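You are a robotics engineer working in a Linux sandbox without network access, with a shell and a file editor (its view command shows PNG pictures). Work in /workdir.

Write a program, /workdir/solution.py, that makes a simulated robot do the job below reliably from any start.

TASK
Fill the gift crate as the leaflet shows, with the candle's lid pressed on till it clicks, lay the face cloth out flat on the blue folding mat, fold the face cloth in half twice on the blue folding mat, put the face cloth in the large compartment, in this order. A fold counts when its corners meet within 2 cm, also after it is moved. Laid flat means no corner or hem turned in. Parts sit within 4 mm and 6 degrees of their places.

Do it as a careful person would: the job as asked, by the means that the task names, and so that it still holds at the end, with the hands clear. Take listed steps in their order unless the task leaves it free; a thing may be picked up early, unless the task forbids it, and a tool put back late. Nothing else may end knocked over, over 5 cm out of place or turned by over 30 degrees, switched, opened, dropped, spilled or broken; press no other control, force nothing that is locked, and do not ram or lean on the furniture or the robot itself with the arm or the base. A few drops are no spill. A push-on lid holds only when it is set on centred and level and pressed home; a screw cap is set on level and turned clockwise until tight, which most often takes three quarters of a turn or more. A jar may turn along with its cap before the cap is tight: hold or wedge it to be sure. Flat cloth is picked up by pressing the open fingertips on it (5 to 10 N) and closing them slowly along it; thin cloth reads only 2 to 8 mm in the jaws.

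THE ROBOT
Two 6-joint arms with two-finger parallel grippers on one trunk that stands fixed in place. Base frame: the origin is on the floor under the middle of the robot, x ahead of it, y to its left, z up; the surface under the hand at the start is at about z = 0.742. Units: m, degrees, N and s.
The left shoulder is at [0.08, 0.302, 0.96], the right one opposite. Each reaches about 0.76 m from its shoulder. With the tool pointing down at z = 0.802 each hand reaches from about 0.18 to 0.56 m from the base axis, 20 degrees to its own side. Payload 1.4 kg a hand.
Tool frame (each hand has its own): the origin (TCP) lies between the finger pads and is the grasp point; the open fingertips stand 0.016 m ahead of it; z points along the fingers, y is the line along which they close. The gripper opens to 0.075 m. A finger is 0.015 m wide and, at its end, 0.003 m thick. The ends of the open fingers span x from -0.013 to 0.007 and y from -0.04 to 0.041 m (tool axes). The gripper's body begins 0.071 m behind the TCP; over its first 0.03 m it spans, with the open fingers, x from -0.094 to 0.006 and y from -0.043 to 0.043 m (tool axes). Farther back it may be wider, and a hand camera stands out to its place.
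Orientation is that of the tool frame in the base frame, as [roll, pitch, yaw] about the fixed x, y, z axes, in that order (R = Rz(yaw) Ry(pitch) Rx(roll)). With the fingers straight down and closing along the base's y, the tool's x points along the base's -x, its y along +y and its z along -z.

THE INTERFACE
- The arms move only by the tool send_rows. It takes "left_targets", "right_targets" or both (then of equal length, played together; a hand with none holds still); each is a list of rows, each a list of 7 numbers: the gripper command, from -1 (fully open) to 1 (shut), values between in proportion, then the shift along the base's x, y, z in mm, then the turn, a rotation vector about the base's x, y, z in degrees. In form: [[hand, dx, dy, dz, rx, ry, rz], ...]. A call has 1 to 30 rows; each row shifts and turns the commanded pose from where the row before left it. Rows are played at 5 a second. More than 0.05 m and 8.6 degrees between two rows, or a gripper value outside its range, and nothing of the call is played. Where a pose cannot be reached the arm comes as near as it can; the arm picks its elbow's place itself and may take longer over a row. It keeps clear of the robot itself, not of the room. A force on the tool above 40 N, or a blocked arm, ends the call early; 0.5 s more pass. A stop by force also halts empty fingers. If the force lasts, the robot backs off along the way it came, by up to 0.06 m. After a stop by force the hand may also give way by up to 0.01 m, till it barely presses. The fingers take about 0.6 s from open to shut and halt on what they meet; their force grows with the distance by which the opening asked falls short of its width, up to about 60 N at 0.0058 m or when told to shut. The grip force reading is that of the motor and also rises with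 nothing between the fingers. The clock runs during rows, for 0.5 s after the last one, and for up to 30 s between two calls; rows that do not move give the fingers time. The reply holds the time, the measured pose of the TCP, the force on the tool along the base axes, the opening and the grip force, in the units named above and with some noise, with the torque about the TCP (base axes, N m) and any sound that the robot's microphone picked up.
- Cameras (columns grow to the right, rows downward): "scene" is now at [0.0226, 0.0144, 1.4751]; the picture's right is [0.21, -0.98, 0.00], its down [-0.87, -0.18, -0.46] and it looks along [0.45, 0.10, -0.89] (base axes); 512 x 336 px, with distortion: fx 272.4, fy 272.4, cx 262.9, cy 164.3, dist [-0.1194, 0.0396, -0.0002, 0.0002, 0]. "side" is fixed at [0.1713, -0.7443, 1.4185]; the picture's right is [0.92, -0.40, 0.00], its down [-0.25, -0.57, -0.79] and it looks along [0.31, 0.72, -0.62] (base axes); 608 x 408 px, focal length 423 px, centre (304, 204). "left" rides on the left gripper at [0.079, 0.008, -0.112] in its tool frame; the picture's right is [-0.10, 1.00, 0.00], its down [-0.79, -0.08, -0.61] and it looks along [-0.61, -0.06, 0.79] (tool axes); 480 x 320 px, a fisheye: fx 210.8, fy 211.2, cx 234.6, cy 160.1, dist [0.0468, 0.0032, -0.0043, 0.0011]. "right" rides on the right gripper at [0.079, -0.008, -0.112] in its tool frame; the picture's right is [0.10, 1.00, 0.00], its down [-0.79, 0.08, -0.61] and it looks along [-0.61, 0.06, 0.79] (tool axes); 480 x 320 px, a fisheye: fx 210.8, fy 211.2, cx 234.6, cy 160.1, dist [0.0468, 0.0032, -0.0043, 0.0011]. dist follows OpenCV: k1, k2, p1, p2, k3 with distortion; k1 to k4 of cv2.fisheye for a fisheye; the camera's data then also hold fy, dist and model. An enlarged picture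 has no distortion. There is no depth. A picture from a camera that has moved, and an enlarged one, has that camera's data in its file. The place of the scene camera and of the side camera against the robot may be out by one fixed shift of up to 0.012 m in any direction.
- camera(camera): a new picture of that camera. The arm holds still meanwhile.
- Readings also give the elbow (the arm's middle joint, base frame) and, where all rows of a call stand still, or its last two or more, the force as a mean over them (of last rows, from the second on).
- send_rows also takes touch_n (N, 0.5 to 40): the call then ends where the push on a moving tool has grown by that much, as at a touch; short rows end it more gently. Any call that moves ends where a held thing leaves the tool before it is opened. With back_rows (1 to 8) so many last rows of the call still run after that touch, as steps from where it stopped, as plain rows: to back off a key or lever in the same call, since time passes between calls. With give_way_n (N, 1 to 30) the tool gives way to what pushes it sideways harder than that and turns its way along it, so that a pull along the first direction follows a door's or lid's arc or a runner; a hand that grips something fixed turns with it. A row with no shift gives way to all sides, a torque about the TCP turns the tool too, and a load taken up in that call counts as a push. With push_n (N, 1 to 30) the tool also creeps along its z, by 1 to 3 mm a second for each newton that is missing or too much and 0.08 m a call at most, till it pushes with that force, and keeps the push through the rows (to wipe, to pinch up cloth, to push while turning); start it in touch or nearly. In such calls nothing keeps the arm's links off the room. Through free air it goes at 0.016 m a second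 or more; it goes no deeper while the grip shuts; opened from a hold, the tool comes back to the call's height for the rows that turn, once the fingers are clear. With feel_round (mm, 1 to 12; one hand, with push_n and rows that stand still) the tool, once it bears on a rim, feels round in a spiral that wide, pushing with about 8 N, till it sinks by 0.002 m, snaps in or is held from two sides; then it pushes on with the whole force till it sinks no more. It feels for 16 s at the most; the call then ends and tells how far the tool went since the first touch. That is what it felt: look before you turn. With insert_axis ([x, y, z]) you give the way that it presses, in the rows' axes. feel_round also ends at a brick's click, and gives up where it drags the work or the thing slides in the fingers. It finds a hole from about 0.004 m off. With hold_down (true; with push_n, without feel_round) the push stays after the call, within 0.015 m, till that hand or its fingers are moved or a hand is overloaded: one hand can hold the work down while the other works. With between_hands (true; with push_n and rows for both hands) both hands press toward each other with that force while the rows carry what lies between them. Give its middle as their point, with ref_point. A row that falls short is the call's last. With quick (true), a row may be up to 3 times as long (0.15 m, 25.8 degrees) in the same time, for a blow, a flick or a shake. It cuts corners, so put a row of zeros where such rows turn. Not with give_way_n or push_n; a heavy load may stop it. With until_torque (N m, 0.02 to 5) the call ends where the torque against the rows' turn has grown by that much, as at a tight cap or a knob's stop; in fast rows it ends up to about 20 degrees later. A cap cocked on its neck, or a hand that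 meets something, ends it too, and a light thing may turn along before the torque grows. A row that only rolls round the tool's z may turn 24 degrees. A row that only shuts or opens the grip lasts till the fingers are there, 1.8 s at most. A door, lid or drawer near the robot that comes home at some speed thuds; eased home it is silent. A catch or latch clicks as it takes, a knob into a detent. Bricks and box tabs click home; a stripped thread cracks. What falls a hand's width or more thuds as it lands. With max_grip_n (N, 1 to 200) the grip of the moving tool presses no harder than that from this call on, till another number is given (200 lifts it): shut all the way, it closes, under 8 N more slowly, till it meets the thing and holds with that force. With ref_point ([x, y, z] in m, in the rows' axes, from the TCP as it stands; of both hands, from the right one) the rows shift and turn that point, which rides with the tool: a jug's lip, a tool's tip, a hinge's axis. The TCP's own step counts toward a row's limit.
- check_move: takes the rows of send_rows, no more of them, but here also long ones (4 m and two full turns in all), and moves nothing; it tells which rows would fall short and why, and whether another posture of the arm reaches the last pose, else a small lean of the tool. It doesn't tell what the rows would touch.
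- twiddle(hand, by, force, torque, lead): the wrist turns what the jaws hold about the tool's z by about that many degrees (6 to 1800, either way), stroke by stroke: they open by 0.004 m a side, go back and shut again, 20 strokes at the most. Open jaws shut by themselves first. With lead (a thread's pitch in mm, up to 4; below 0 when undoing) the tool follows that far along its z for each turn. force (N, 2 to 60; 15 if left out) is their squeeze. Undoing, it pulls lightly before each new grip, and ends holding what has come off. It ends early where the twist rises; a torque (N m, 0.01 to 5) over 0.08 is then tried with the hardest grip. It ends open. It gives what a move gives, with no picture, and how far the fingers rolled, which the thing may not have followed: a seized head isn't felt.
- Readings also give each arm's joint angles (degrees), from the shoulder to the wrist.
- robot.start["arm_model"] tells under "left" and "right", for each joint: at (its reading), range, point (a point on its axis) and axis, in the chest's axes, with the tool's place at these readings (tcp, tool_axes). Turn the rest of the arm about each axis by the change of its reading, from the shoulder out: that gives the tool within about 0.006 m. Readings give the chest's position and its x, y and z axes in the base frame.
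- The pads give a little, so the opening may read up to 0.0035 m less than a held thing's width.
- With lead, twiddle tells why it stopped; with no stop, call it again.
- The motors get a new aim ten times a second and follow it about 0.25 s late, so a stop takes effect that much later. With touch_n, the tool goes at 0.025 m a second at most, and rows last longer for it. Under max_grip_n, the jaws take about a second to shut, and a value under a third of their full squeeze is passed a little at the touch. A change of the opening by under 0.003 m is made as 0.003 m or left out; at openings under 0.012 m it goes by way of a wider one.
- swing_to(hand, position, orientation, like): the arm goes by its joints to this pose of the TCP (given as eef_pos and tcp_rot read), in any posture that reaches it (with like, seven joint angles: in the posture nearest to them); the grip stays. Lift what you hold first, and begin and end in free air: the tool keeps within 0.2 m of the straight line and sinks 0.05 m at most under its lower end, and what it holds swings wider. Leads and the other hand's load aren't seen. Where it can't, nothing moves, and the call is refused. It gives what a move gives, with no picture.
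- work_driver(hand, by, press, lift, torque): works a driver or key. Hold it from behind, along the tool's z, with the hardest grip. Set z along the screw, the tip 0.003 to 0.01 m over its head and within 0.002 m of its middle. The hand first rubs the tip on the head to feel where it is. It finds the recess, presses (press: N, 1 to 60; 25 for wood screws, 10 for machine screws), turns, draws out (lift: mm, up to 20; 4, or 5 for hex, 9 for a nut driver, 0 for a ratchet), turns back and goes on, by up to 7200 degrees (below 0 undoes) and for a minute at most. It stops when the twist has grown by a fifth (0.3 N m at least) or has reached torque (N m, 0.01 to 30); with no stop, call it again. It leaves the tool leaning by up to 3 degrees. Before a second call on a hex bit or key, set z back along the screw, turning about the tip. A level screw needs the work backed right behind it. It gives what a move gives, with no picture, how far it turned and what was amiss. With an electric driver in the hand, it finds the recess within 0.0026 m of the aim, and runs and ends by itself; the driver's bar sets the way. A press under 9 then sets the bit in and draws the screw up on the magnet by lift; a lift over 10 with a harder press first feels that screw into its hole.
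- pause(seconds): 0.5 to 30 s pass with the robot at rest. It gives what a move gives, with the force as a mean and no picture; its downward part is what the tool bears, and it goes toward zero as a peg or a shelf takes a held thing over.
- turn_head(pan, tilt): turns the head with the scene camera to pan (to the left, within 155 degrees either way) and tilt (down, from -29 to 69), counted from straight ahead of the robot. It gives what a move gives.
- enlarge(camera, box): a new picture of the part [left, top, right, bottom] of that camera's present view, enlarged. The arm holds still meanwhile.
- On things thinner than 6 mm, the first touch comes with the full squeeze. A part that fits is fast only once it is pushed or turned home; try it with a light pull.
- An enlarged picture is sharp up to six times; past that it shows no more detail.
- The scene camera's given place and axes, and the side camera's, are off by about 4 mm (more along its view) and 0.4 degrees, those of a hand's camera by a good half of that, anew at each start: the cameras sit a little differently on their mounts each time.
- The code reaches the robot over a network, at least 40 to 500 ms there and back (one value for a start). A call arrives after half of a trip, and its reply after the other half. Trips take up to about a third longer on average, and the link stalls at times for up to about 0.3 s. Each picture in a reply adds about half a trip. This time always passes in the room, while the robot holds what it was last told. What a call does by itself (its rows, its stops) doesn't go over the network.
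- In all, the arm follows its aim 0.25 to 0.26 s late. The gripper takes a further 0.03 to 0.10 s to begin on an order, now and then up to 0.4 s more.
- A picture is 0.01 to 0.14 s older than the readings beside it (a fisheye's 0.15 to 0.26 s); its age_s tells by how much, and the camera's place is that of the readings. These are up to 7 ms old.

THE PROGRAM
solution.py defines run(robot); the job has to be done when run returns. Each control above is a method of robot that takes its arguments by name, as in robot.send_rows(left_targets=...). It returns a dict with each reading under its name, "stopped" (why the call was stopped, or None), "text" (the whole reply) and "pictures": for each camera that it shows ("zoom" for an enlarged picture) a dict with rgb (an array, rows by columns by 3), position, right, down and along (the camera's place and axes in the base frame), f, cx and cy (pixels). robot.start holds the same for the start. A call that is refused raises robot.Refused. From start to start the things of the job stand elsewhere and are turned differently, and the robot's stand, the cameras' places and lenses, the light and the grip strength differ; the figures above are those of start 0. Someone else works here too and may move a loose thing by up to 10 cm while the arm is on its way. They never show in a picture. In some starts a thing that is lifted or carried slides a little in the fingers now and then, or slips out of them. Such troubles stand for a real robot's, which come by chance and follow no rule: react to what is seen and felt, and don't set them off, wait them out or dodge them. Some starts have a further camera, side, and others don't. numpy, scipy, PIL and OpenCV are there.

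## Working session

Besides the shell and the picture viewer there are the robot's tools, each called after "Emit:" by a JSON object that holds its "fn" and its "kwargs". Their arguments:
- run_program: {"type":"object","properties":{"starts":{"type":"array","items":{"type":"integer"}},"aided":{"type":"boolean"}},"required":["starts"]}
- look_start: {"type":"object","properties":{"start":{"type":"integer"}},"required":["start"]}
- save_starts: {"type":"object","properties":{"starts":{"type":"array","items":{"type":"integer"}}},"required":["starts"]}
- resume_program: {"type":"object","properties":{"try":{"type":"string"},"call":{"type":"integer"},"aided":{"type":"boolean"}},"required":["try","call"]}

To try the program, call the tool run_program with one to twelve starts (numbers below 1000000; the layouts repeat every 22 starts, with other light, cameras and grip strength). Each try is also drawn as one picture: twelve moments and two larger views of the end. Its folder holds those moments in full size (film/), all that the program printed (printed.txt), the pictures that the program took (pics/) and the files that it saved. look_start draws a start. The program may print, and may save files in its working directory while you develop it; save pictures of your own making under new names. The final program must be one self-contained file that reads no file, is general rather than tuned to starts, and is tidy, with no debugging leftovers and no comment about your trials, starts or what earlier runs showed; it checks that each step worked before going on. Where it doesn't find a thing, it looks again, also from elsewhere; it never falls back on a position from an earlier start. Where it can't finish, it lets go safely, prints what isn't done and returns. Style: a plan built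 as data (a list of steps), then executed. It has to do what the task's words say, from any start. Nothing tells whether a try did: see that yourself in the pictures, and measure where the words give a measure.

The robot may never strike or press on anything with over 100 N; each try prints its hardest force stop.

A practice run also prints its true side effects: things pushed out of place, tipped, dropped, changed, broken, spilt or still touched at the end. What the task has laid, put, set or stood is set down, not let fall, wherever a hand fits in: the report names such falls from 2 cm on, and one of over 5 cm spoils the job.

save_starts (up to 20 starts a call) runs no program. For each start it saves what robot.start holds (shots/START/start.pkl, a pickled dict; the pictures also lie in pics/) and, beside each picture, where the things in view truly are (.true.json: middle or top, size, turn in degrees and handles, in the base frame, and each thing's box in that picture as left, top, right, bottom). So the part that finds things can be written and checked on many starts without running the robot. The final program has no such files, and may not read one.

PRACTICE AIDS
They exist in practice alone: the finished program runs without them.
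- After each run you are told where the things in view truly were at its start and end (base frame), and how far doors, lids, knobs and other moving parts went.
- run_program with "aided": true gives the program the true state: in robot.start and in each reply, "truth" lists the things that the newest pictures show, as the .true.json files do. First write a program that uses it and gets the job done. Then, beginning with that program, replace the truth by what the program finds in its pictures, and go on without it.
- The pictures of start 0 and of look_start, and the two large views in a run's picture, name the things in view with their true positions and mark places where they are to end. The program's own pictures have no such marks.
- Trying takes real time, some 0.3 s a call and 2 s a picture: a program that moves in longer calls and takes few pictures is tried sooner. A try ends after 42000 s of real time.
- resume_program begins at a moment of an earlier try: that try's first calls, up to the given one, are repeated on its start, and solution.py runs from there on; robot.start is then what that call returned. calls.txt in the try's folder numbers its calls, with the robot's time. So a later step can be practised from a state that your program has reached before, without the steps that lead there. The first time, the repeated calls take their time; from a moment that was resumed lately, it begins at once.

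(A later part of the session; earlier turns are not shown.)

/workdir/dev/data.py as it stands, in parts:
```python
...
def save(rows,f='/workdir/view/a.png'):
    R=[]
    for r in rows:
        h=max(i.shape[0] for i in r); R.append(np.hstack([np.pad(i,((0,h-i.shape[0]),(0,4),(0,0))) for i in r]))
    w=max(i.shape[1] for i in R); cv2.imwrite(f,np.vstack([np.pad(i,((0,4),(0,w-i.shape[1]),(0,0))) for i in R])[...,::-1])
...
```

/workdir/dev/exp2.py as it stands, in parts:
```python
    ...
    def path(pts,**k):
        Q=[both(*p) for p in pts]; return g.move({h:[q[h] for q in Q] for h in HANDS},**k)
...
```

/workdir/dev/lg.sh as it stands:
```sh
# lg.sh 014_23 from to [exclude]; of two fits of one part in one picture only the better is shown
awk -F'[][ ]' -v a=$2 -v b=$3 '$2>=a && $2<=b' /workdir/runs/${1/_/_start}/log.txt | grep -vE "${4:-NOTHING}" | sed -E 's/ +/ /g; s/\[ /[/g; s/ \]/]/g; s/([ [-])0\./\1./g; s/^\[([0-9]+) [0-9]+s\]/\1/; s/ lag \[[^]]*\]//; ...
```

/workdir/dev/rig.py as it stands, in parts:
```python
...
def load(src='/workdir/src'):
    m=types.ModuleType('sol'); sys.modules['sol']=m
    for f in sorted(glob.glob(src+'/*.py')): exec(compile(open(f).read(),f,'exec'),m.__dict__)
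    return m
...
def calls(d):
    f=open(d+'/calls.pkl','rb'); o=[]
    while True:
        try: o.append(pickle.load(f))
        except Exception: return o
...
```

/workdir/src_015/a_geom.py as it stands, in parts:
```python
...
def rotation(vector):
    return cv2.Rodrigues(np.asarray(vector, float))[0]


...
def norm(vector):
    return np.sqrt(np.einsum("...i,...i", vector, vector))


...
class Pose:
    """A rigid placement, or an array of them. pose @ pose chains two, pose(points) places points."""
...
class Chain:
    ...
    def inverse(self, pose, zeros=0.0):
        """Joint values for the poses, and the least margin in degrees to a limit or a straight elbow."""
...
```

View /workdir/view/a.png

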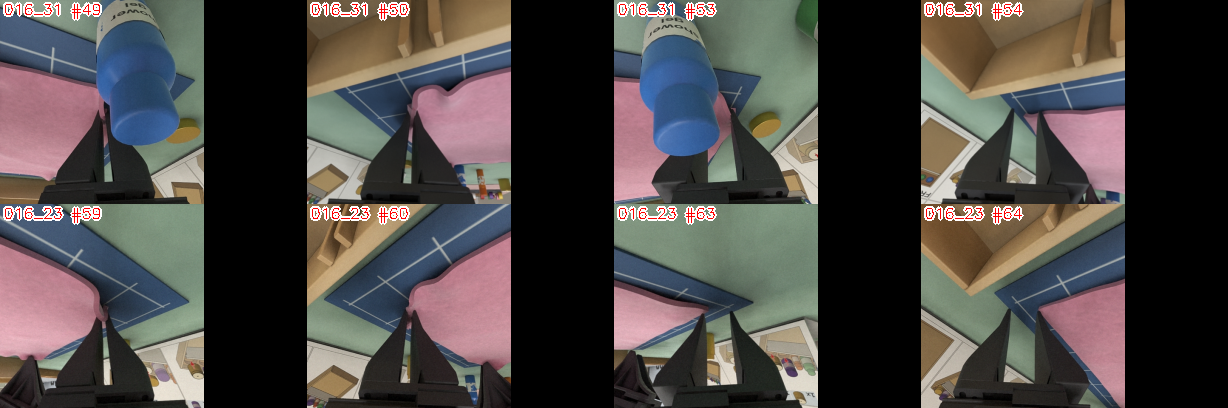

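```bash
cd /workdir; bash dev/lg.sh 016_24 62 112 'spot|travel|CHECK|grip \{|shift|quad'; bash dev/lg.sh 016_27 109 132 'spot|travel|CHECK|grip \{|shift|quad'; sed -n '58,64p' runs/016_start31/calls.txt | cut -c1-200; bash dev/lg.sh 016_31 58 63 | cut -c1-200; cat dev/rig.py | head -60
```

```text
62 CLOTH look [[-127, 148, 3], [-129, -128, 4], [146, -136, 9], [147, 137, 10]] top 10 open 1.0
62 PERFORM l 1.6 [126, 111] 52/-5/39 > [-102, 120, 19] -26/45/2 | r 1.6 [126, -108] -55/-5/32 > [-102, -100, 19] 33/45/10
68 pinched l o 2.7 F [4 1 2] tip [139, 116, 3] | r o 2.4 F [-6 -2 1] tip [139, -107, 7]
70 CLOTH pinched [[-117, 147, 3], [-120, -129, 4], [133, -113, 15], [136, 120, 16]] top 16 open .99
71 carried l o 2.6 F [1 - 1] tip [-105, 122, 15] | r o 2.4 F [1  2] tip [-106, -103, 16]
73 CLOTH carried [[-129, 147, 3], [-115, -125, 4], [-107, -111, 23], [-113, 121, 26]] top 27 open .5
75 ironed l o 22.4 F [-  -2] tip [-126, 150, 21] | r o 22.3 F [ 2 -2] tip [-138, -133, 18]
77 CLOTH ironed [[-129, 147, 3], [-119, -130, 3], [-121, -125, 9], [-131, 142, 13]] top 16 open .51
81 CLOTH look [[-129, 147, 3], [-119, -130, 3], [-121, -125, 9], [-131, 142, 13]] top 16 open .51
81 PERFORM l .4 [-68, -95] -97/-10/17 > [-78, 117, 27] -97/44/17
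85 pinched l o 6.1 F [1 -4 4] tip [-68, -110, 4]
86 CLOTH pinched [[-130, 137, 3], [-103, -137, 3], [-107, -137, 14], [-133, 132, 12]] top 19 open .49
87 carried l o 5.4 F [-2 - 1] tip [-74, 120, 26]
88 CLOTH carried [[-130, 138, 3], [-106, 93, 49], [-111, 119, 56], [-132, 134, 13]] top 56 open .25
90 ironed l o 25.5 F [2  -1] tip [-80, 162, 28]
91 CLOTH ironed [[-130, 138, 3], [-127, 140, 25], [-125, 153, 17], [-133, 134, 8]] top 33 open .27
95 CLOTH look [[-130, 138, 3], [-127, 140, 25], [-125, 153, 17], [-133, 134, 8]] top 33 open .27
95 PERFORM r .1 [-56, 52] -85/-16/17 > [-34, -330, 15] -89/-10/17
100 pinched r o 8.7 F [-2 -4 6] tip [-50, 42, 14]
101 CLOTH pinched [[-129, 130, 3], [-125, 131, 26], [-125, 145, 17], [-131, 125, 8]] top 41 open .24
102 PRINT the jaws did not get hold of the face cloth
106 CLOTH look [[-131, 143, 3], [-127, 144, 26], [-127, 159, 17], [-133, 139, 8]] top 37 open .26
106 PERFORM r .2 [-54, 64] -83/-16/17 > [-34, -330, 15] -89/-10/17
109 CLOTH look [[-139, 147, 3], [-131, -131, 4], [-134, -130, 16], [-143, 138, 19]] top 19 open .52
109 PERFORM r 1.5 [-81, -99] -90/-10/2 > [-89, 113, 22] -89/14/-4
113 pinched r o 7.4 F [- -2 7] tip [-83, -105, 3]
114 CLOTH pinched [[-140, 138, 3], [-113, -135, 3], [-122, -125, 35], [-143, 130, 19]] top 35 open .49
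115 carried r o 6.7 F [-2 -5 2] tip [-87, 111, 22]
116 CLOTH carried [[-140, 142, 3], [-114, 82, 31], [-121, 129, 50], [-143, 134, 20]] top 53 open .26
118 ironed r o 26.6 F [-2 -4 ] tip [-91, 159, 21]
119 CLOTH ironed [[-140, 142, 3], [-131, 132, 22], [-129, 146, 11], [-143, 134, 19]] top 35 open .27
123 CLOTH look [[-140, 142, 3], [-131, 132, 22], [-129, 146, 11], [-143, 134, 19]] top 35 open .27
123 PERFORM r .3 [-66, 45] -81/-16/10 > [-34, -330, 15] -90/-10/10
130 pinched r o 8.9 F [-2 -4 6] tip [-63, 33, 10]
131 CLOTH pinched [[-139, 132, 3], [-129, 123, 23], [-128, 138, 11], [-142, 125, 19]] top 34 open .24
132 PRINT the jaws did not get hold of the face cloth
58 79.8 s enlarge
59 87.2 s send_rows
60 88.2 s send_rows
61 89.0 s swing_to
62 89.8 s swing_to
63 91.3 s send_rows
58 CLOTH look [[-107, 167, 3], [-121, -110, 4], [151, -125, 3], [166, 146, 3]] top 8 open 1.0
58 quad [[-105, 167], [-118, -110], [152, -124], [167, 145]] area .97 corners [(167, 145, 1.2), (-105, 167, .1), (-119, -109, .1),
58 CHECKPOINT 58
58 PERFORM l 1.7 [140, 120] 38/-5/32 > [-82, 138, 19] -38/45/2 | r .9 [129, -96] -56/-5/25 > [-92, -84, 19] 32/45/10
59 ! send_rows stopped in row 22 (right hand): the force on the tool passed its limit at 40 N (the readings are from after the sto
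59 PRINT a hand was stopped on its way: stopped in row 22 (right hand): the force on the tool passed its limit at 40 N (the readin
60 ! send_rows stopped in row 3 (right hand): the force on the tool passed its limit at 40 N (the readings are from after the stop
63 ! send_rows stopped in row 5 (right hand): the force on the tool passed its limit at 40 N (the readings are from after the stop
63 Traceback (most recent call last):
63 END wall 424 cpu 11
"""dev helpers: load src as one module, record calls, replay them"""
import os
for k in('OMP_NUM_THREADS','OPENBLAS_NUM_THREADS'): os.environ[k]='1'
import glob,sys,types,pickle,time,traceback,numpy as np,cv2
np.set_printoptions(precision=4,suppress=True,linewidth=200)
def load(src='/workdir/src'):
    m=types.ModuleType('sol'); sys.modules['sol']=m
    for f in sorted(glob.glob(src+'/*.py')): exec(compile(open(f).read(),f,'exec'),m.__dict__)
    return m
def pack(r):
    r=dict(r); r['pictures']={k:{**p,'rgb':cv2.imencode('.png',p['rgb'],[cv2.IMWRITE_PNG_COMPRESSION,1])[1]} for k,p in r['pictures'].items()}; return r
def unpack(r):
    r=dict(r); r['pictures']={k:{**p,'rgb':cv2.imdecode(p['rgb'],1)} for k,p in r['pictures'].items()}; return r
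class Rec:
    def __init__(s,robot):
        s.r=robot; s.start=robot.start; s.Refused=robot.Refused; s.n=0; s.clock=s.start.get('clock',0); s.truth={}
        s.f=open('calls.pkl','wb'); s.t=open('log.txt','w'); s.t0=time.time(); s._save('start',{},s.start)
    def _save(s,name,k,r):
        for t in r.get('truth',[]): s.truth[t['name']]=t
        pickle.dump((name,k,{**pack(r),'n':s.n}),s.f); s.f.flush()
    def log(s,*a): print(f'[{s.n} {s.clock:.0f}s]',*a,file=s.t,flush=True)
    def __getattr__(s,name):
        if name.startswith('__'): raise AttributeError(name)
        def f(**k):
            r=getattr(s.r,name)(**k); s.n+=1; s.clock=r.get('clock',s.clock); s._save(name,k,r)
            extra=[l for l in r['text'].split('\n') if not l.startswith(('left_','right_','clock','chest','head','left joints','right joints','taken','stops so far','stopped in')) and 'times; it' not in l]
            if r['stopped'] or extra: s.log('  !',name,r['stopped'],extra)
            return r
        return f
def calls(d):
    f=open(d+'/calls.pkl','rb'); o=[]
    while True:
        try: o.append(pickle.load(f))
        except Exception: return o
def guarded(fn):
    def run(robot):
        rec=Rec(robot)
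        try: fn(rec)
        except Exception: rec.log(traceback.format_exc()); print('EXC',traceback.format_exc()[-200:])
        rec.log('END wall %.0f cpu %.0f'%(time.time()-rec.t0,time.process_time()))
    return run

class Replay:
    """stands in for Rec, answering from a recording"""
    def __init__(s,d):
        s.C=calls(d); s.n=0; s.truth={}; s.start=s._get(); s.Refused=RuntimeError; s.clock=0
    def _get(s):
        r=unpack(s.C[s.n][2])
        for t in r.get('truth',[]): s.truth[t['name']]=t
        return r
    def log(s,*a): pass
    def __getattr__(s,name):
        if name.startswith('__'): raise AttributeError(name)
        def f(**k):
            s.n+=1; assert s.C[s.n][0]==name,(s.n,name,s.C[s.n][0]); return s._get()
        return f
def checkpoint(rec,g,extra,name=None):
    r=g.robot; g.robot=None
    pickle.dump((g,extra,rec.truth,rec.n),open(name or 'state_%d.pkl'%rec.n,'wb')); g.robot=r; rec.log('CHECKPOINT',rec.n)
def restore(rec):
```

```bash
cd /workdir/dev; python - <<'E'
from rig import *
C=calls('../runs/016_start31')
for n in (59,60,63):
    r=C[n][2]
    for h in('left','right'): print(n,h,r[h+'_eef_pos'],r[h+'_tcp_rot'],r[h+'_wrist_force'],r[h+'_wrist_torque'],r[h+'_joint angles'])
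C=calls('../runs/016_start25')
for n in (26,28,36,37,38,39,40):
    r=C[n][2]; h='left'
    print(n,h,r[h+'_eef_pos'],r[h+'_tcp_rot'],r[h+'_wrist_force'],r[h+'_wrist_torque'],r[h+'_joint angles'])
E
ls ../runs/016_start31/film | tail -4
```

```text
59 left [0.6282, 0.1508, 0.8305] [-172.3, 34.3, 134.2] [4.8, -0.5, -0.8] [0.05, 0.04, -0.03] [9.7, 71.2, 0.0, 29.4, 54.9, 64.1, -32.8]
59 right [0.5937, -0.1005, 0.7865] [172.6, 22.2, -151.0] [-124.0, -37.9, -3.7] [-0.31, -0.01, -0.05] [18.0, 74.1, 0.0, 31.2, 54.1, 78.6, -10.4]
60 left [0.6222, 0.151, 0.8331] [-171.2, 33.2, 134.9] [4.1, -1.5, -2.5] [-0.03, 0.02, 0.01] [9.8, 71.3, 0.0, 28.4, 57.2, 64.1, -32.6]
60 right [0.5697, -0.1077, 0.7797] [171.3, 16.1, -151.5] [-32.3, -9.6, -4.3] [0.01, 0.08, -0.02] [18.0, 75.2, 0.0, 29.9, 60.6, 78.5, -10.2]
63 left [0.6207, 0.1876, 0.8523] [-171.8, 31.3, 137.6] [-4.6, -1.7, -1.3] [0.06, -0.07, -0.04] [6.6, 69.4, 0.0, 27.1, 61.9, 65.3, -33.3]
63 right [0.5618, -0.11, 0.824] [171.1, 15.6, -151.9] [-10.9, -3.1, -3.4] [0.0, 0.0, 0.01] [18.0, 71.0, 0.0, 28.1, 67.0, 78.5, -10.0]
26 left [0.3119, 0.236, 0.8232] [176.5, 15.2, 134.0] [-0.7, 1.3, 0.2] [-0.03, 0.01, -0.06] [16.1, 3.7, 0.0, 138.6, 22.7, 85.5, -28.8]
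28 left [0.3056, 0.2342, 0.7582] [177.0, 14.0, 134.0] [-0.3, -0.1, 4.2] [-0.08, 0.05, 0.01] [17.0, 16.7, 0.0, 143.7, 5.8, 85.9, -28.2]
36 left [0.3047, 0.2331, 0.756] [177.0, 13.6, 136.6] [-3.2, 2.9, 32.6] [-0.42, 0.5, -0.14] [17.4, 17.5, 0.0, 143.5, 5.4, 86.8, -25.2]
37 left [0.306, 0.2332, 0.7575] [177.0, 14.0, 136.7] [-5.3, 1.8, 23.0] [-0.28, 0.34, -0.03] [17.2, 17.1, 0.0, 143.5, 5.4, 86.6, -25.3]
38 left [0.3171, 0.2301, 0.7618] [175.8, 16.3, 136.4] [2.0, -1.3, -0.8] [0.06, 0.04, 0.01] [17.2, 16.4, 0.0, 143.2, 3.8, 86.6, -25.4]
39 left [0.3137, 0.2312, 0.757] [176.1, 15.9, 136.5] [-3.5, 1.7, 28.1] [-0.35, 0.43, -0.08] [17.1, 17.3, 0.0, 143.8, 3.0, 86.5, -25.4]
40 left [0.322, 0.2384, 0.7571] [177.9, 15.6, 137.2] [-6.4, -1.1, 26.4] [0.13, -0.06, 0.0] [14.1, 18.7, 0.0, 141.2, 5.3, 84.5, -27.7]
08_69s.png
09_80s.png
10_80s.png
11_91s.png
```

View /workdir/runs/016_start31/film/11_91s.png

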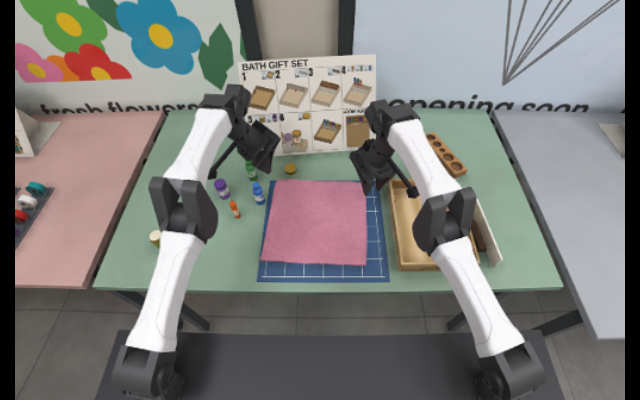

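```bash
cd /workdir/dev; python - <<'E'
from rig import *
S=load()
C=calls('../runs/016_start31')
b,_,truth,n=pickle.load(open('../runs/016_start31/state_58.pkl','rb'))
for h in('right','left'):
    a=b.arms[h]; T=a.command; at=np.array(C[0][2]['arm_model'][h]['at'])[[0,1,3,4,5,6]]
    rows=C[59][1][h+'_targets']; print(h,len(rows),np.degrees(a.errors[:6]))
    for i,r in enumerate(rows):
        T=S.Pose(T.p+np.array(r[1:4])/1000,S.rotation(np.radians(r[4:]))@T.R); q,m=a.chain.inverse(T)
        if i>8 and (h=='right' or i>22): print(i+1,T.p.round(3),(np.degrees(q)+at).round(1),round(float(m),1))
print(C[59][2]['text'][-700:]); print(C[0][2]['arm_model']['right']['range'])
print(np.degrees(np.angle(a.chain.links)),abs(a.chain.links),at)
E
```

```text
right 22 [ 0.116   0.0758 -0.1522  4.6463  0.0545 -1.0639]
10 [ 0.564 -0.353  0.923] [ -7.3  44.1  56.8  57.3  80.1 -22.9] 17.5
11 [ 0.584 -0.319  0.913] [ -3.6  48.4  51.7  57.2  79.9 -21. ] 15.0
12 [ 0.6   -0.284  0.903] [  0.   52.8  46.6  57.1  79.6 -19.2] 12.4
13 [ 0.612 -0.247  0.891] [  3.6  57.1  41.4  57.   79.4 -17.3] 9.8
14 [ 0.62  -0.208  0.879] [  7.3  61.4  36.3  56.9  79.1 -15.4] 7.3
15 [ 0.624 -0.169  0.866] [ 10.9  65.7  31.2  56.7  78.9 -13.5] 4.7
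16 [ 0.624 -0.14   0.856] [ 13.5  68.4  28.3  56.3  78.7 -12.2] 3.3
17 [ 0.622 -0.104  0.844] [ 16.8  71.7  24.8  55.6  78.5 -10.5] 1.5
18 [ 0.616 -0.094  0.838] [ 17.8  73.4  22.4  57.3  78.5 -10. ] 0.3
19 [ 0.616 -0.092  0.837] [18.  73.9 21.7 57.5 78.4 -9.9] -0.0
20 [ 0.615 -0.091  0.837] [18.1 74.2 21.2 57.7 78.4 -9.8] -0.3
21 [ 0.615 -0.09   0.837] [18.2 74.3 21.  57.7 78.4 -9.8] -0.5
22 [ 0.615 -0.09   0.837] [18.2 74.3 21.  57.7 78.4 -9.8] -0.5
left 22 [ 0.2863  0.177   0.1917  2.7569  1.169  -2.3675]
ght_wrist_force: [-124.0, -37.9, -3.7]
right_wrist_torque: [-0.31, -0.01, -0.05]
right_opening: 0.041
right_grasp_force: 0.0
right_joint angles: [18.0, 74.1, 0.0, 31.2, 54.1, 78.6, -10.4]
right_elbow: [0.3209, -0.2149, 1.0321]
left joints allow a turn about the tool's z of: [80.0, -10.0]
right joints allow a turn about the tool's z of: [130.0, -110.0]
chest position: [-0.0002, 0.0001, 0.9602]
chest axes: [[1.0, 0.0, 0.0003], [0.0, 1.0, -0.0001], [-0.0003, 0.0001, 1.0]]
head pan, tilt: [0.1, 54.0]
stops so far: 1, the hardest at 40 N
stopped in row 22 (right hand): the force on the tool passed its limit at 40 N (the readings are from after the stop); the commanded pose is now the measured one
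[[-148.0, 173.0], [-88.0, 118.0], [0.0, 0.0], [2.0, 175.0], [-88.0, 88.0], [2.0, 178.0], [-118.0, 118.0]]
[ 23.4764  89.841  179.5778] [0.2639 0.2522 0.0741] [-44.56  23.48  80.13  76.01  90.36 -44.1 ]
```

```bash
cd /workdir/dev; python - <<'E'
from rig import *
out=[]
for d in sorted(glob.glob('../runs/01[3-6]_start*')):
    if not os.path.exists(d+'/calls.pkl'): continue
    C=calls(d)
    for h in('left','right'):
        e=[(r[h+'_joint angles'][3],r[h+'_joint angles'][1],round(float(np.linalg.norm(r[h+'_wrist_force']))),r['n']) for _,_,r in C if h+'_joint angles' in r]
        if e and min(e)[0]<33: out.append((min(e),d[8:].replace('start',''),h[0]))
for o in sorted(out): print(o,end='; ')
E
```

```text
((17.6, 59.4, 2, 49), '016_22', 'r'); ((18.6, 80.7, 7, 67), '014_38', 'r'); ((19.8, 74.4, 3, 246), '014_32', 'r'); ((20.7, 70.1, 2, 91), '014_35', 'r'); ((20.8, 83.5, 9, 67), '016_24', 'r'); ((21.1, 70.5, 3, 48), '016_41', 'r'); ((21.1, 72.9, 1, 61), '016_26', 'r'); ((21.7, 79.5, 11, 146), '014_29', 'r'); ((21.9, 81.1, 2, 29), '016_57', 'l'); ((22.1, 73.5, 3, 79), '015_35', 'r'); ((23.3, 72.8, 2, 76), '014_26', 'r'); ((24.0, 93.6, 6, 87), '016_35', 'r'); ((25.9, 81.8, 1, 186), '016_41', 'l'); ((26.4, 72.3, 3, 90), '014_41', 'r'); ((26.5, 69.3, 4, 42), '016_23', 'r'); ((27.1, 69.4, 5, 63), '016_31', 'l'); ((27.2, 70.3, 5, 144), '014_22', 'r'); ((27.6, 76.6, 1, 227), '014_24', 'r'); ((27.8, 66.4, 5, 171), '015_32', 'r'); ((28.0, 70.6, 5, 43), '016_57', 'r'); ((28.1, 71.0, 12, 63), '016_31', 'r'); ((28.4, 66.3, 3, 50), '015_27', 'r'); ((28.7, 68.3, 4, 60), '016_30', 'l'); ((29.0, 78.8, 5, 75), '015_23', 'r'); ((29.3, 67.3, 4, 73), '015_24', 'r'); ((29.9, 78.3, 6, 56), '014_23', 'r'); ((32.0, 74.2, 4, 44), '014_27', 'r'); ((32.5, 63.1, 2, 14), '014_35', 'l'); ((32.6,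 77.5, 2, 115), '016_38', 'l'); ((32.7, 73.7, 6, 55), '015_38', 'r'); ((32.9, 61.4, 2, 5), '015_35', 'l'); 
```

```bash
cd /workdir; ls runs/016_start31 runs/016_start31/film; cd dev; python - <<'E'
from rig import *
C=calls('../runs/016_start31')
for n in (59,60,61,62,63):
    r=C[n][2]; h='right'
    print(n,C[n][0],r['clock'],r[h+'_eef_pos'],r[h+'_wrist_force'],r[h+'_joint angles'],r[h+'_elbow'],r[h+'_opening'])
    if h+'_targets' in C[n][1] and n>59: print(np.array(C[n][1][h+'_targets']).round(1).tolist())
E
cat ../runs/016_start31/printed.txt | tail -5 | cut -c1-300
```

```text
runs/016_start31:
calls.pkl
calls.txt
film
film.png
lags.txt
log.txt
outlines.pkl
pics
printed.txt
solution.py
state_58.pkl
tracks.pkl

runs/016_start31/film:
00_0s.png
01_10s.png
02_17s.png
03_25s.png
04_34s.png
05_48s.png
06_48s.png
07_62s.png
08_69s.png
09_80s.png
10_80s.png
11_91s.png
59 send_rows 87.2 [0.5937, -0.1005, 0.7865] [-124.0, -37.9, -3.7] [18.0, 74.1, 0.0, 31.2, 54.1, 78.6, -10.4] [0.3209, -0.2149, 1.0321] 0.041
60 send_rows 88.2 [0.5697, -0.1077, 0.7797] [-32.3, -9.6, -4.3] [18.0, 75.2, 0.0, 29.9, 60.6, 78.5, -10.2] [0.3219, -0.215, 1.027] 0.0414
[[-0.1, -2.9, 1.3, 23.0, 0.3, 0.9, -0.3], [-0.1, -1.9, -0.6, 31.4, 0.2, -0.8, 0.0], [-0.1, -5.7, -1.8, 22.9, 0.0, -0.0, -0.0]]
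61 swing_to 89.0 [0.5855, -0.1024, 0.789] [4.5, -0.1, 0.0] [18.0, 74.9, 0.0, 28.9, 57.9, 78.6, -10.2] [0.321, -0.2149, 1.0291] 0.0414
62 swing_to 89.8 [0.5903, -0.1011, 0.7937] [-3.3, -1.6, 0.9] [18.0, 74.7, 0.0, 28.4, 57.4, 78.5, -10.2] [0.321, -0.2153, 1.0301] 0.0414
63 send_rows 91.3 [0.5618, -0.11, 0.824] [-10.9, -3.1, -3.4] [18.0, 71.0, 0.0, 28.1, 67.0, 78.5, -10.0] [0.317, -0.2169, 1.0458] 0.0414
[[-0.1, -4.7, 0.6, 32.4, 0.5, 0.3, -0.3], [-0.1, -2.6, -0.8, 14.2, 0.0, -0.0, -0.0], [-0.1, -2.6, -0.8, 14.2, 0.0, -0.0, -0.0], [-0.1, -6.9, -2.2, 28.0, 0.0, -0.0, -0.0], [-0.1, 10.6, -45.2, 10.1, -1.9, -1.5, -1.6], [-0.1, 0.0, -39.1, 11.9, -0.9, -0.1, -2.1], [-0.1, -4.2, -38.6, 11.2, -0.9, -0.1, -2.1], [-0.1, -8.2, -37.5, 10.4, -0.9, -0.0, -2.1], [-0.1, -12.1, -36.0, 9.5, -0.8, 0.1, -2.1], [-0.1, -15.8, -34.1, 8.6, -0.8, 0.1, -2.1], [-0.1, -19.1, -31.8, 7.5, -0.8, 0.2, -2.0], [-0.1, -22.1, -29.2, 6.4, -0.8, 0.3, -2.0], [-0.1, -24.7, -26.2, 5.2, -0.7, 0.3, -2.0], [-0.1, -26.9, -23.0, 3.9, -0.7, 0.4, -2.0], [-0.1, -28.7, -19.7, 2.6, -0.7, 0.4, -2.0], [-0.1, -30.0, -16.2, 1.3, -0.6, 0.5, -2.0], [-0.1, -30.9, -12.6, -0.1, -0.6, 0.5, -2.0], [-0.1, -31.4, -9.1, -1.5, -0.5, 0.5, -2.0], [-0.1, -31.4, -5.6, -2.9, -0.5, 0.6, -2.0], [-0.1, -30.9, -2.2, -4.3, -0.4, 0.6, -2.0]]
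EXC Failed: a hand was stopped on its way: stopped in row 5 (right hand): the force on the tool passed its limit at 40 N (the readings are from after the stop); the commanded pose is now the measured one
```

```bash
cd /workdir; python -c "
from PIL import Image
im=Image.open('runs/016_start31/film.png'); print(im.size); w,h=im.size
im.crop((0,int(h*.6),w,h)).save('view/a.png')"; ls runs/016_start31/pics | head -5
```

```text
(1280, 1000)
000_left.json
000_left.png
000_right.json
000_right.png
000_scene.json
```

View /workdir/view/a.png

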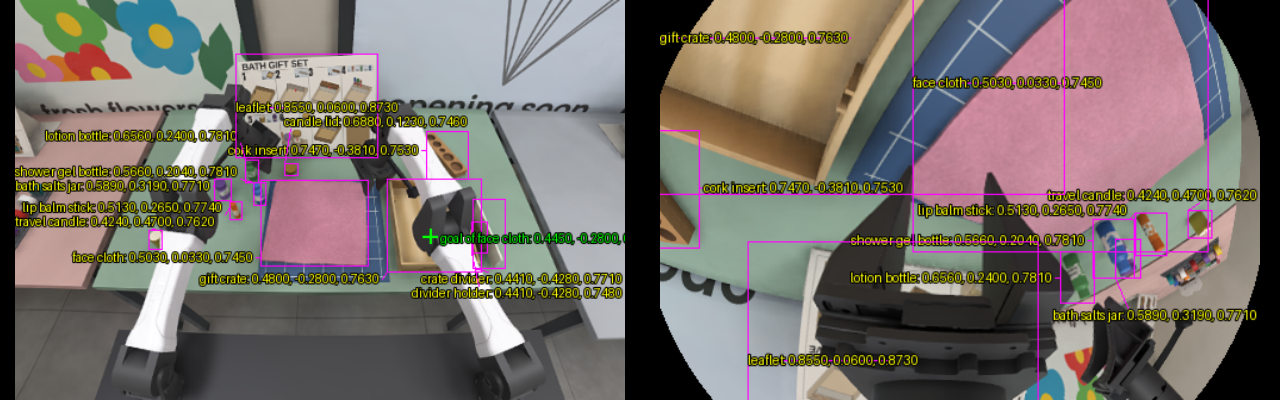

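```bash
cd /workdir; cat src/g_crate.py
```

```text
# ---------------------------------------------------------------- filling the crate

@dataclass
class Fit:
    """Where a part belongs in its host's frame, how deep its seat is, how the hand may be tilted, the way in,
    and the force in newtons that presses it home.

    Each point of the way says how far the part's low edge is ahead of the side of the mouth and how deep in it,
    in millimetres, and the part's slant and yaw in degrees. The low edge dips in short of that side and is pushed
    against it, which the soft wrist allows; then the part is brought level.
    """
    host: str
    place: Pose
    depth: float
    tilts: tuple
    way: tuple
    force: float = 8


FITS = {
    "divider": Fit("crate", level((0.066, 0, CRATE_FLOOR), 90), 0.040, (-20, 30),
                   ((-2, 6, 5, 0), (6, 7, 5, 0), (6, 9, 1.5, 0), (6, 10, -1, 0),
                    (6, 11, -1.5, 1.2), (6, 12, -2, -1.2), (3, 15, -1, 0))),
    "insert": Fit("crate", level((0.1022, 0, CRATE_FLOOR), -90), 0.040, (0, 45),
                  ((-4, 6, 5, 0), (4, 7, 5, 0), (4, 9, 1.5, 0), (3, 13, -1, 0))),
    "lid": Fit("candle", Pose((0, 0, 0.0365)), 0.0075, (15, 35), ((-3, 3.5, -12, 0), (1, 4.5, -12, 0), (0, 5.5, 0, 0)), 28),
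    **{name: Fit("insert", Pose((x / 1000, 0, 0.012)), 0.014, (30, 40),
                 ((-0.15 * radius, 3.5, 18, 0), (2, 5.5, 18, 0), (3, 5.5, 18, 0), (3, 8, 0, 0)), 28 if name == "candle" else 8)
       for name, (x, radius) in HOLES.items()}}

GRIP_FORCE = 40
CRATE_LEEWAY = 0.043


class Packer:
    """Puts the parts in their places. The right hand seats them; what it can't take as it lies goes by way of the mat."""

    def __init__(self, bench):
        self.bench, self.rig, self.parts = bench, bench.rig, bench.parts
        self.presses = 0
        self.crate_spot = None

    def pack(self, name):
        part, trouble = self.parts[name], None
        self.rig.snapped, self.presses = False, 0
        for _ in range(12):
            try:
                if trouble:
                    self.free_hands()
                    self.bench.find(self.parts["crate"])
                    self.bench.find(part)
                trouble = None
                if not self.is_home(part):
                    self.advance(part)
                if self.is_home(part):
                    part.seated_in = self.parts[FITS[name].host]
                    if part.round:
                        part.pose = self.goal(part).at_height(part.pose.p[2])
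                    return
            except Failed as failure:
                trouble = failure
                print(f"{name}: {trouble}")
        raise trouble or Failed(f"the {name} does not sit in its place")

    def goal(self, part):
        fit = FITS[part.name]
        return self.parts[fit.host].pose @ fit.place

    def entering(self, part, goal, onward, ahead, dip, slant, yaw=0):
        """The part's pose at a point of its way into the goal."""
        fit = FITS[part.name]
        turn = about(UP, yaw) @ about(np.cross(UP, onward), slant)
        edge = onward * part.half[0] * np.sign(fit.way[0][2])
        return Pose(goal.p + (fit.depth - dip / 1000) * UP + ahead / 1000 * onward + edge - turn @ edge, turn @ goal.R)

    def entries(self, part, goal):
        """The part's poses right over the goal, ready to enter it with one or the other end first."""
        ways = [self.parts["crate"].pose.R[:, 0]] * 2 if part.round else [goal.R[:, 0], -goal.R[:, 0]]
        return stack([self.entering(part, goal, onward, 0, -10, FITS[part.name].way[0][2]) for onward in ways])

    def is_home(self, part):
        if part.name == "lid":
            return self.rig.snapped
        off, top = self.goal(part).inv() @ part.pose, 2 * part.middle
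        turn = 0 if part.round else abs(wrap(off.yaw, 180 if part.name == "divider" else 360))
        return norm(off(top) - top) < 0.0045 and abs(off.p[2]) < 0.0035 and max(off.lean, turn) < 4

    def stages(self, part):
        """Poses on a free spot of the mat that both hands reach well."""
        mat, things = self.bench.mat, self.bench.things(part)
        spots = mat([(x, y, 0) for x in np.arange(-0.11, 0.1, 0.02) for y in np.arange(-0.1, 0.1, 0.02)])
        room = np.min([thing.distance(spots + 0.01 * UP) for thing in things], 0)
        spot = spots[np.argmin(norm(spots[:, :2] - (0.37, 0)) - 3 * np.minimum(room, 0.11))]
        poses = [level(spot, yaw) for yaw in ([0] if part.round else range(0, 360, 60))]
        if part.round and part.pose.lean > 45:
            poses += [pose.shifted(spot - TABLE_Z * UP) for pose in resting_poses(part, True)[::4]]
        return poses

    def advance(self, part):
        """Takes the part one stretch toward its place, or first slides what is out of reach nearer."""
        bench, fit, crate = self.bench, FITS[part.name], self.parts["crate"]
        off = self.goal(part).inv() @ part.pose
        # the candle sits so tight that pulling it out again would take the insert along
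        if part.round and norm(off.p[:2]) < 0.005 and off.p[2] < 0.7 * fit.depth and (self.presses < 2 or part.name == "candle"):
            self.press(part)
            return
        planner = Planner(part, bench.arms, bench.things(part))
        if part.name == "divider":
            unhindered = Planner(part, bench.arms, [])
            self.crate_spot = self.crate_spot or crate.pose

            def cost_with_crate_at(pose):
                goal = pose @ fit.place
                if norm(pose.p - self.crate_spot.p) > CRATE_LEEWAY and pose is not crate.pose:
                    return np.inf
                return pose.angle_to(crate.pose) / 3 + unhindered.rate("right", goal, self.entries(part, goal))[0].min()

            if self.slide(crate, cost_with_crate_at):
                return
        if self.slide(part, planner.cost_to_take):
            return
        goal = self.goal(part)
        carry = planner.carry(goal, self.entries(part, goal), fit.tilts, self.stages(part))
        if carry is None:
            raise Failed(f"there is no way to take the {part.name} as it lies")
        self.pick(part, carry)
        self.presses = 0
        if carry.final:
            self.seat(carry.arm, self.parts[fit.host].pose.inv() @ carry.place)
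        else:
            self.set_down(carry.arm, carry.place)

    def approach(self, arm, part, grip, width):
        """Brings the hand over the grip and finds the part anew with the hand's own camera."""
        tool = part.pose @ grip
        centres, radii, _ = HAND_BALLS[arm.hand]
        rise = part.pose(part.hull)[:, 2].max() + 0.015 - (tool(centres)[:, 2] - radii).min()
        self.bench.hover(arm, tool.raised(max(rise, 0.03)), width)
        view = self.rig.look(arm.hand, part.pose(part.hull) if part.round else None, 0.02)
        upright = part.round and part.pose.lean < 45
        sighting = track(view, part, part.pose, doubt(4, 4 if part.round else 2, 0.3, 0 if upright else 2), self.bench.things())
        if sighting.quality < LIKELY:
            raise Failed(f"the {part.name} is no longer where it was")
        self.bench.settle(part, sighting.pose)
        tool = part.pose @ grip
        self.rig.guide(arm, [tool.raised(max(rise - 0.01, 0.02)), tool], ease=3)
        if norm(arm.pose.p - tool.p) > 0.007:
            raise Failed(f"the hand did not get to the {part.name}")

    def slide(self, part, cost_at):
        """Draws the part over the table with shut fingertips, if that brings it into easier reach."""
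        plan = plan_slide(part, self.bench.arms, self.bench.things(part), cost_at)
        if plan is None:
            return False
        arm, tool, shift, end = plan
        self.approach(arm, part, part.pose.inv() @ tool, 0.0)
        tool, way, steps = arm.aim, unit(shift), np.arange(0.003, 0.03, 0.001)
        gaps = hand_clearance(arm.hand, stack([tool.shifted((step - 0.003) * way) for step in steps]), 0, [part])[0]
        bearing_down = tool.raised(-HOOKS[part.name][2])
        drawn = bearing_down.shifted(shift + steps[np.argmax(gaps <= 0)] * way)
        eased = drawn.shifted(-0.006 * way)
        self.rig.guide(arm, [bearing_down, drawn, eased, eased.at_height(tool.p[2] + 0.035)], 0.07, rows=2)
        self.bench.settle(part, end)
        self.bench.find(part)
        return True

    def pick(self, part, carry):
        arm, hold = carry.arm, carry.hold
        self.approach(arm, part, carry.grip, hold.width + hold.spare)
        self.rig.grip({arm.hand: 0.0}, max_grip_n=GRIP_FORCE)
        if not max(hold.width - 0.008, 0.0015) < arm.opening < hold.width + 0.004:
            raise Failed(f"the jaws did not close on the {part.name}")
        # the jaws centre the part and turn it square to themselves
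        slack = (part.pose @ carry.grip).twist_to(arm.pose) * (1, 0, 1, 0, 1, 0)
        arm.load, arm.held = part, carry.grip.nudged(slack).inv()

    def measure_load(self, arm, view, leeway, slack=0.8):
        """Finds how the load truly lies in the jaws. It can slide along the pads and turn about their normal."""
        part, axes = arm.load, arm.pose.R
        if arm.opening < 0.0015:
            raise Failed(f"the {part.name} has slipped out of the jaws")
        guess = arm.pose @ arm.held
        swing = np.r_[np.cross(axes[:, 1], guess(part.middle) - arm.pose.p), axes[:, 1]] * np.radians(1)
        freedoms = np.array([np.r_[axes[:, 0], 0, 0, 0] / 1000, np.r_[axes[:, 2], 0, 0, 0] / 1000, swing])
        slack = doubt(slack, slack, 0.6 * slack, 0 if part.round else slack)
        near, far = (track(view, part, guess, freedoms.T @ np.diag(np.square(sizes)) @ freedoms + slack, self.bench.things())
                     for sizes in (np.multiply(leeway, (1, 1, 1.5)), np.minimum(np.multiply(leeway, (3, 3, 9)), 9)))
        sighting = far if far.quality > near.quality + 0.12 else near
        if sighting.quality > 0.4:
            arm.held = arm.pose.inv() @ sighting.pose
        part.pose = arm.pose @ arm.held

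    def sight(self, arm, place, leeway, host=None):
        """Measures the load in the jaws, and the host under it. Returns whether the host is where it was."""
        part, things, found = arm.load, self.bench.things(), True
        hull = (arm.pose @ arm.held)(part.hull)
        around = place.p + np.array([(x, y, 0.012) for x in (-0.025, 0.025) for y in (-0.045, 0.045)])
        view = self.rig.look(arm.hand, np.r_[hull, around] if part.round else None, 0.01)
        edge_on = part.name == "divider"
        self.measure_load(arm, view, 0 if edge_on else leeway)
        if host:
            uncertainty = doubt(1.5 * leeway, 0.75 * leeway, 0.2, 0 if host.round else leeway / 2)
            sighting = track(view, host, host.pose, uncertainty, things)
            found = sighting.quality > LIKELY
            if found:
                self.bench.settle(host, sighting.pose)
        if edge_on:
            view = self.rig.look("scene", np.r_[hull, place(part.hull)], 0.04)
            if host and found:
                view.pose = host.pose @ track(view, host, host.pose, doubt(2, 0, 0, 0.5), things).pose.inv() @ view.pose
            self.measure_load(arm, view, max(leeway, 1.5), slack=0.3 if host else 1.5)
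        return found

    def set_down(self, arm, place):
        self.bench.hover(arm, place.raised(0.02) @ arm.held.inv())
        self.sight(arm, place, 1.5)
        self.rig.guide(arm, [place.raised(height) @ arm.held.inv() for height in (0.012, -0.0005)], 0.05, ease=2)
        self.let_go(arm)

    def let_go(self, arm):
        """Opens the jaws as far as there is room, and rises clear of what they held."""
        part, tool = arm.load, arm.pose
        part.pose, arm.load = tool @ arm.held, None
        widths = np.minimum(arm.opening + np.array([0.016, 0.012, 0.009, 0.006]), FULL_OPENING)
        things = self.bench.things() if part.holes else self.bench.things(part)
        room = hand_clearance(arm.hand, stack([tool] * len(widths)), widths, things)[0]
        self.rig.grip({arm.hand: widths[np.argmax(np.minimum(room, 0.001))]})
        self.rig.guide(arm, tool.raised(part.pose(part.hull)[:, 2].max() + 0.01 - tool(TIP)[2]))

    def free_hands(self):
        """After a mishap: sets down what is still held, and lifts both hands clear."""
        self.rig.call("pause", seconds=0.5)
        for arm in self.bench.arms.values():
            if arm.load and arm.opening < 0.0015:
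                arm.load.pose, arm.load = None, None
            if not arm.load and arm.width == 0:
                self.rig.grip({arm.hand: min(arm.opening + 0.012, FULL_OPENING)})
            if arm.pose.p[2] < 0.88:
                self.rig.move({arm.hand: arm.aim.raised(0.88 - arm.pose.p[2])}, 0.12)
            self.rig.take_bearings(arm)
        for arm in self.bench.arms.values():
            if arm.load:
                places = stack([level(self.stages(arm.load)[0].p, yaw) for yaw in range(0, 360, 10)])
                costs = awkwardness(arm, places @ arm.held.inv(), arm.opening + 0.016, self.bench.things(arm.load), 0.02)
                self.set_down(arm, places[costs.argmin()])

    def seat(self, arm, place):
        """Lines the load up by eye over its place in the host's frame, and works it in from a slant."""
        part, fit, rig = arm.load, FITS[arm.load.name], self.rig
        host, rear = self.parts[fit.host], self.parts["crate"].pose.R[:, 0]
        onward = rear if part.round else (host.pose @ place).R[:, 0] * (1 if arm.held.R[0, 0] > 0 else -1)
        back, _, slant, _ = fit.way[0]

        def tool(*point):
            return self.entering(part, host.pose @ place, onward, *point) @ arm.held.inv()

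        def sunk():
            self.sight(arm, host.pose @ place, 1 if part.round else 2, None if host.round else host)
            off = (host.pose @ place).inv() @ part.pose
            high = off.p[2] + (0 if part.round else abs(off.R[2, 0]) * part.half[0])
            return (fit.depth - high) * (norm(off.p[:2]) < 0.008)

        self.bench.hover(arm, tool(back, -18, slant))
        if not self.sight(arm, host.pose @ place, 2, host):
            raise Failed(f"the {host.name} is no longer where it was")
        for attempt in range(6):
            last = stack([tool(0, 1000 * fit.depth - 4, 0)])
            if awkwardness(arm, last, arm.opening, self.bench.things(part), 0)[0] == np.inf:
                raise Failed(f"the {part.name} has shifted too far in the jaws")
            aside = 0.0004 * attempt * direction(137 * attempt)
            for _ in range(3):
                rig.guide(arm, tool(back, -5, slant).shifted(aside), 0.06, ease=3)
                rig.come_to_rest(arm)
                self.sight(arm, host.pose @ place, 0.7, host)
                if norm((part.pose.p - tool(back, -5, slant)(arm.held.p) - aside)[:2]) < 0.0015:
                    break
            rig.guide(arm, [tool(*point).shifted(aside) for point in fit.way], 0.04, rows=2, rest=1)
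            if sunk() > (0.002 if host.round else 0.003):
                bias = (0.0005 * onward + 0.0012 * rear) * (not host.round)
                rig.guide(arm, tool(0, 1000 * fit.depth + 1.5, 0).shifted(bias), 0.05, ease=2)
                if sunk() > max(fit.depth - 0.006, 0.003):
                    break
            rig.guide(arm, arm.aim.raised(tool(0, -10, 0).p[2] - arm.aim.p[2]), 0.08, ease=2)
            self.sight(arm, host.pose @ place, 2, host)
        else:
            raise Failed(f"the {part.name} did not go in")
        self.let_go(arm)
        if host.round:
            self.press(part)
        else:
            self.inspect(part)

    def press(self, part):
        """Presses on the part's top with shut fingertips, toward its high side."""
        arm = self.bench.arms["right"]
        top = part.pose(2 * part.middle) - 0.07 * at_height(part.pose.R[:, 2], 0)
        out = bearing(top - arm.chain.base)
        axes = [attitude(out, tilt, roll) for tilt in range(10, 41, 5) for roll in range(-90, 91, 30)]
        tools = stack([Pose(top - R @ TIP, R) for R in axes])
        things = self.bench.things(part, self.parts["candle"])
        tool = tools[np.argmin(awkwardness(arm, tools.raised(-0.008), 0, things, 0.03) + 20 * tools.R[:, 2, 2])]
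        self.approach(arm, part, part.pose.inv() @ tool, 0.0)
        tool = arm.aim
        self.rig.play({arm.hand: []}, 12, push_n=FITS[part.name].force + min(2 * self.presses, 2), insert_axis=[0, 0, -1])
        self.presses += 1
        self.rig.move({arm.hand: tool.raised(0.05)}, 0.1)
        self.rig.take_bearings(arm)
        self.inspect(part)

    def review(self, part):
        """Finds how the part and all that it sits in truly lie; returns whether the part shows."""
        guesses, lean = [part.pose], 0
        if part.name in FITS:
            self.review(self.parts[FITS[part.name].host])
            guesses, lean = [self.goal(part), part.pose], 1.5
        if part.round and part.seated_in:
            return True
        return self.bench.confirm(part, *guesses, leeway=doubt(2.5, lean, lean, 0 if part.round else 1))

    def inspect(self, part):
        self.bench.travel({})
        if not self.review(part) and not (part.name == "lid" and self.rig.snapped):
            raise Failed(f"the {part.name} is not seen in its place")
```

```bash
cd /workdir; bash dev/lg.sh 016_35 70 400 'spot|travel|grip \{' | head -90
```

```text
70 crate q .89 [-.2 - -] .0° err [1.4 -.1 -.7] yaw -.3 lean .4/0
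70 divider q .64 [ -.1 -] .4° err [-.5 1.3 3.2] yaw -.0 lean 4.4/5
70 divider q .65 [ -.1 -] .4° err [-.5 1.3 3.2] yaw -.0 lean 4.4/5
70 rel [-2.2 1.8 52.1] lean 4.7 yaw .3
71 r z .8329 off [.4 .3 1.4] [-.2 -.1 ] F [-6  -] o .0052
72 divider q .85 [.2 .1 -.1] .5° err [.4 .9 3.2] yaw .2 lean 4.5/5
72 divider q .85 [.2 .1 -.1] .5° err [.4 .9 3.2] yaw .2 lean 4.5/5
72 crate q .88 [.2 -.4 -] .1° err [1.7 -.5 -.7] yaw -.3 lean .4/0
73 crate q .87 [-.6 .5 -] .1° err [1.1 - -.7] yaw -.4 lean .4/0
73 divider q .58 [- -.6 .1] .4° err [.4 .3 3.3] yaw .4 lean 4.3/5
73 divider q .57 [- -.6 .1] .4° err [.4 .3 3.3] yaw .4 lean 4.3/5
73 rel [-.4 1 54.2] lean 4.7 yaw -.3
74 r z .8069 off [.3 - -2.1] [-.1 -.1 .1] F [6 -1 -] o .0052
75 divider q .79 [.3 .5 -.2] .4° err [-.5 1.3 2.2] yaw .3 lean 1.4/3
75 divider q .79 [.3 .5 -.2] .4° err [-.5 1.3 2.2] yaw .3 lean 1.4/3
75 crate q .89 [2.3 -3.8 -.3] .4° err [.9 -.3 -1] yaw .3 lean .4/0
76 crate q .70 [.2 -.3 -] .1° err [1.1 -.6 -1] yaw .2 lean .4/0
76 divider q .44 [ -.8 -] .3° err [-.5 .5 2.1] yaw .4 lean 1.7/3
76 divider q .44 [ -.9 -] .3° err [-.5 .4 2.1] yaw .4 lean 1.7/3
76 rel [-2.3 -.2 21.3] lean 1.3 yaw .1
77 r z .7813 off [-2.5 .8 4.5] [.2 .6 .1] F [-7 1 10] o .0053
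78 divider q .83 [.2 .6 -.2] .2° err [.1 1.4 .6] yaw .3 lean .6/2
78 divider q .83 [.2 .6 -.2] .2° err [.1 1.4 .6] yaw .3 lean .6/2
78 crate q .88 [-.4 .3 -1.2] .0° err [.5 -.1 -2.1] yaw .3 lean .4/0
79 crate q .69 [1.4 -1 ] .0° err [1.9 -1 -2.1] yaw .2 lean .4/0
79 divider q .42 [ -.9 -.3] .3° err [.1 .5 .3] yaw .3 lean .7/2
79 divider q .43 [- 2.5 -.3] .7° err [.1 3.9 .2] yaw .2 lean 1.0/2
79 rel [-1.6 -.9 3.5] lean .5 yaw .0
79 LET_GO
81 r z .8210 off [1.9 .3 .3] [.2 -.8 -.1] F [1  -] o .0213
83 crate q .93 [.7 -1 ] .1° err [1.1 -1 -2.1] yaw .2 lean .4/0
84 divider q .85 [.8 -.5 ] 1.2° err [2 -.2 -2.2] yaw .3 lean 1.0/0
84 divider q .83 [.6 1.1 -.6] 1.8° err [-.2 1.6 .7] yaw .6 lean 1.1/0
84 HOME divider [-.3 -1.3 ] {'centre': [.57, -.397, .772], 'yaw': 90.0, 'tilt': 0, 'foot_top_z': [.746, .798]}
84 PACK insert
84 SLIDE insert right [19 3.3 20] [.84 -.2 -.5] [-15.8 25.5 ] to [.772 -.438 .74] 180
86 insert q .92 [.7 -.2 -3.7] .1° err [1.3 .5 -4.1] yaw -.3 lean .1/0
87 r z .7631 off [-.8 -.5 -4.4] [.1 .7 ] F [6  -2] o .0
88 r z .7981 off [8.8 -2.1 16.3] [-1.7 -3.9 .3] F [2 1 1] o .0
88 FIND insert
90 insert q .96 [-11.8 2.3 -1.1] 12.0° err [1.8 -.1 -1.5] yaw -.5 lean .0/0
90 SLIDE insert right [19.7 2.6 20] [.8 -.17 -.57] [18.4 88.1 ] to [.775 -.366 .738] 150
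92 insert q .87 [-3.4 .6 -3] .3° err [-1.6 .5 -4.5] yaw -.6 lean .3/0
93 r z .7637 off [1.2 -.1 3.4] [-.3 -.4 -.2] F [-5 1 3] o .0
94 r z .7987 off [1.3 -.2 -1.1] [- -.5 .2] F [6  -1] o .0
94 FIND insert
96 insert q .09 [.6 1.9 -.1] 4.1° err [1.4 -3.4 -1.6] yaw -25.4 lean .0/0
100 insert q .95 [.5 -.4 -.5] .0° err [.9 -.6 -1] yaw -.1 lean .0/0
100 SLIDE insert right [20.1 .4 20] [.76 -.07 -.64] [-27 85.9 ] to [.744 -.29 .739] 144
102 insert q .92 [-2 .3 -2] .1° err [-1.2 -.3 -2.9] yaw -.2 lean .0/0
103 r z .7664 off [1.3 -1.1 .3] [-.2 -.1 -.1] F [-6  3] o .0
104 r z .8014 off [.7 -.4 -2.7] [.1 -.3 .3] F [4 1 -2] o .0
104 FIND insert
106 insert q .12 [2.2 -3.2 .1] 4.0° err [-5.2 -15.3 -.9] yaw -38.9 lean .0/0
110 insert q .92 [.7 -.2 -.6] .0° err [1 .6 -.9] yaw -.2 lean .0/0
110 SLIDE insert right [65.6 -.2 20] [.64 .02 -.77] [-66 61.2 ] to [.679 -.245 .739] 155
112 insert q .90 [-1.8 .1 -1] .2° err [-.9 .7 -1.8] yaw -.3 lean .1/0
113 r z .7705 off [-1.2 1 -2] [.2 .3 .1] F [1  1] o .0
114 r z .8055 off [2.4 - -.5] [.3 -.3 -] F [-1  -2] o .0
114 FIND insert
116 insert q .08 [.2 -6.1 ] 5.0° err [-45.2 19.6 -16.8] yaw -23.5 lean .0/53
141 PRINT insert: the insert is not to be seen
141 FREE_HANDS
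143 FIND crate
144 crate q .90 [-10.1 3 ] .6° err [1.1 -1 -2.1] yaw -.1 lean .4/0
144 FIND insert
145 insert q .07 [-.8 -3.2 ] 6.6° err [-46.1 22.6 -16.8] yaw -25.1 lean .0/53
170 PRINT insert: the insert is not to be seen
170 FREE_HANDS
171 FIND crate
172 crate q .90 [- .1 .1] .0° err [1.1 -.9 -2] yaw -.1 lean .4/0
172 FIND insert
173 insert q .14 [-10.4 3.9 -.5] 1.0° err [-55.7 29.7 -17.3] yaw -17.5 lean .0/53
198 PRINT insert: the insert is not to be seen
198 FREE_HANDS
199 FIND crate
200 crate q .91 [-  -] .0° err [1 -.9 -2] yaw -.1 lean .4/0
200 FIND insert
201 insert q .08 [5.7 .4 .3] 2.0° err [-39.7 26.1 -16.6] yaw -20.5 lean .0/53
226 PRINT insert: the insert is not to be seen
226 QUIT
226 END wall 961 cpu 26
```

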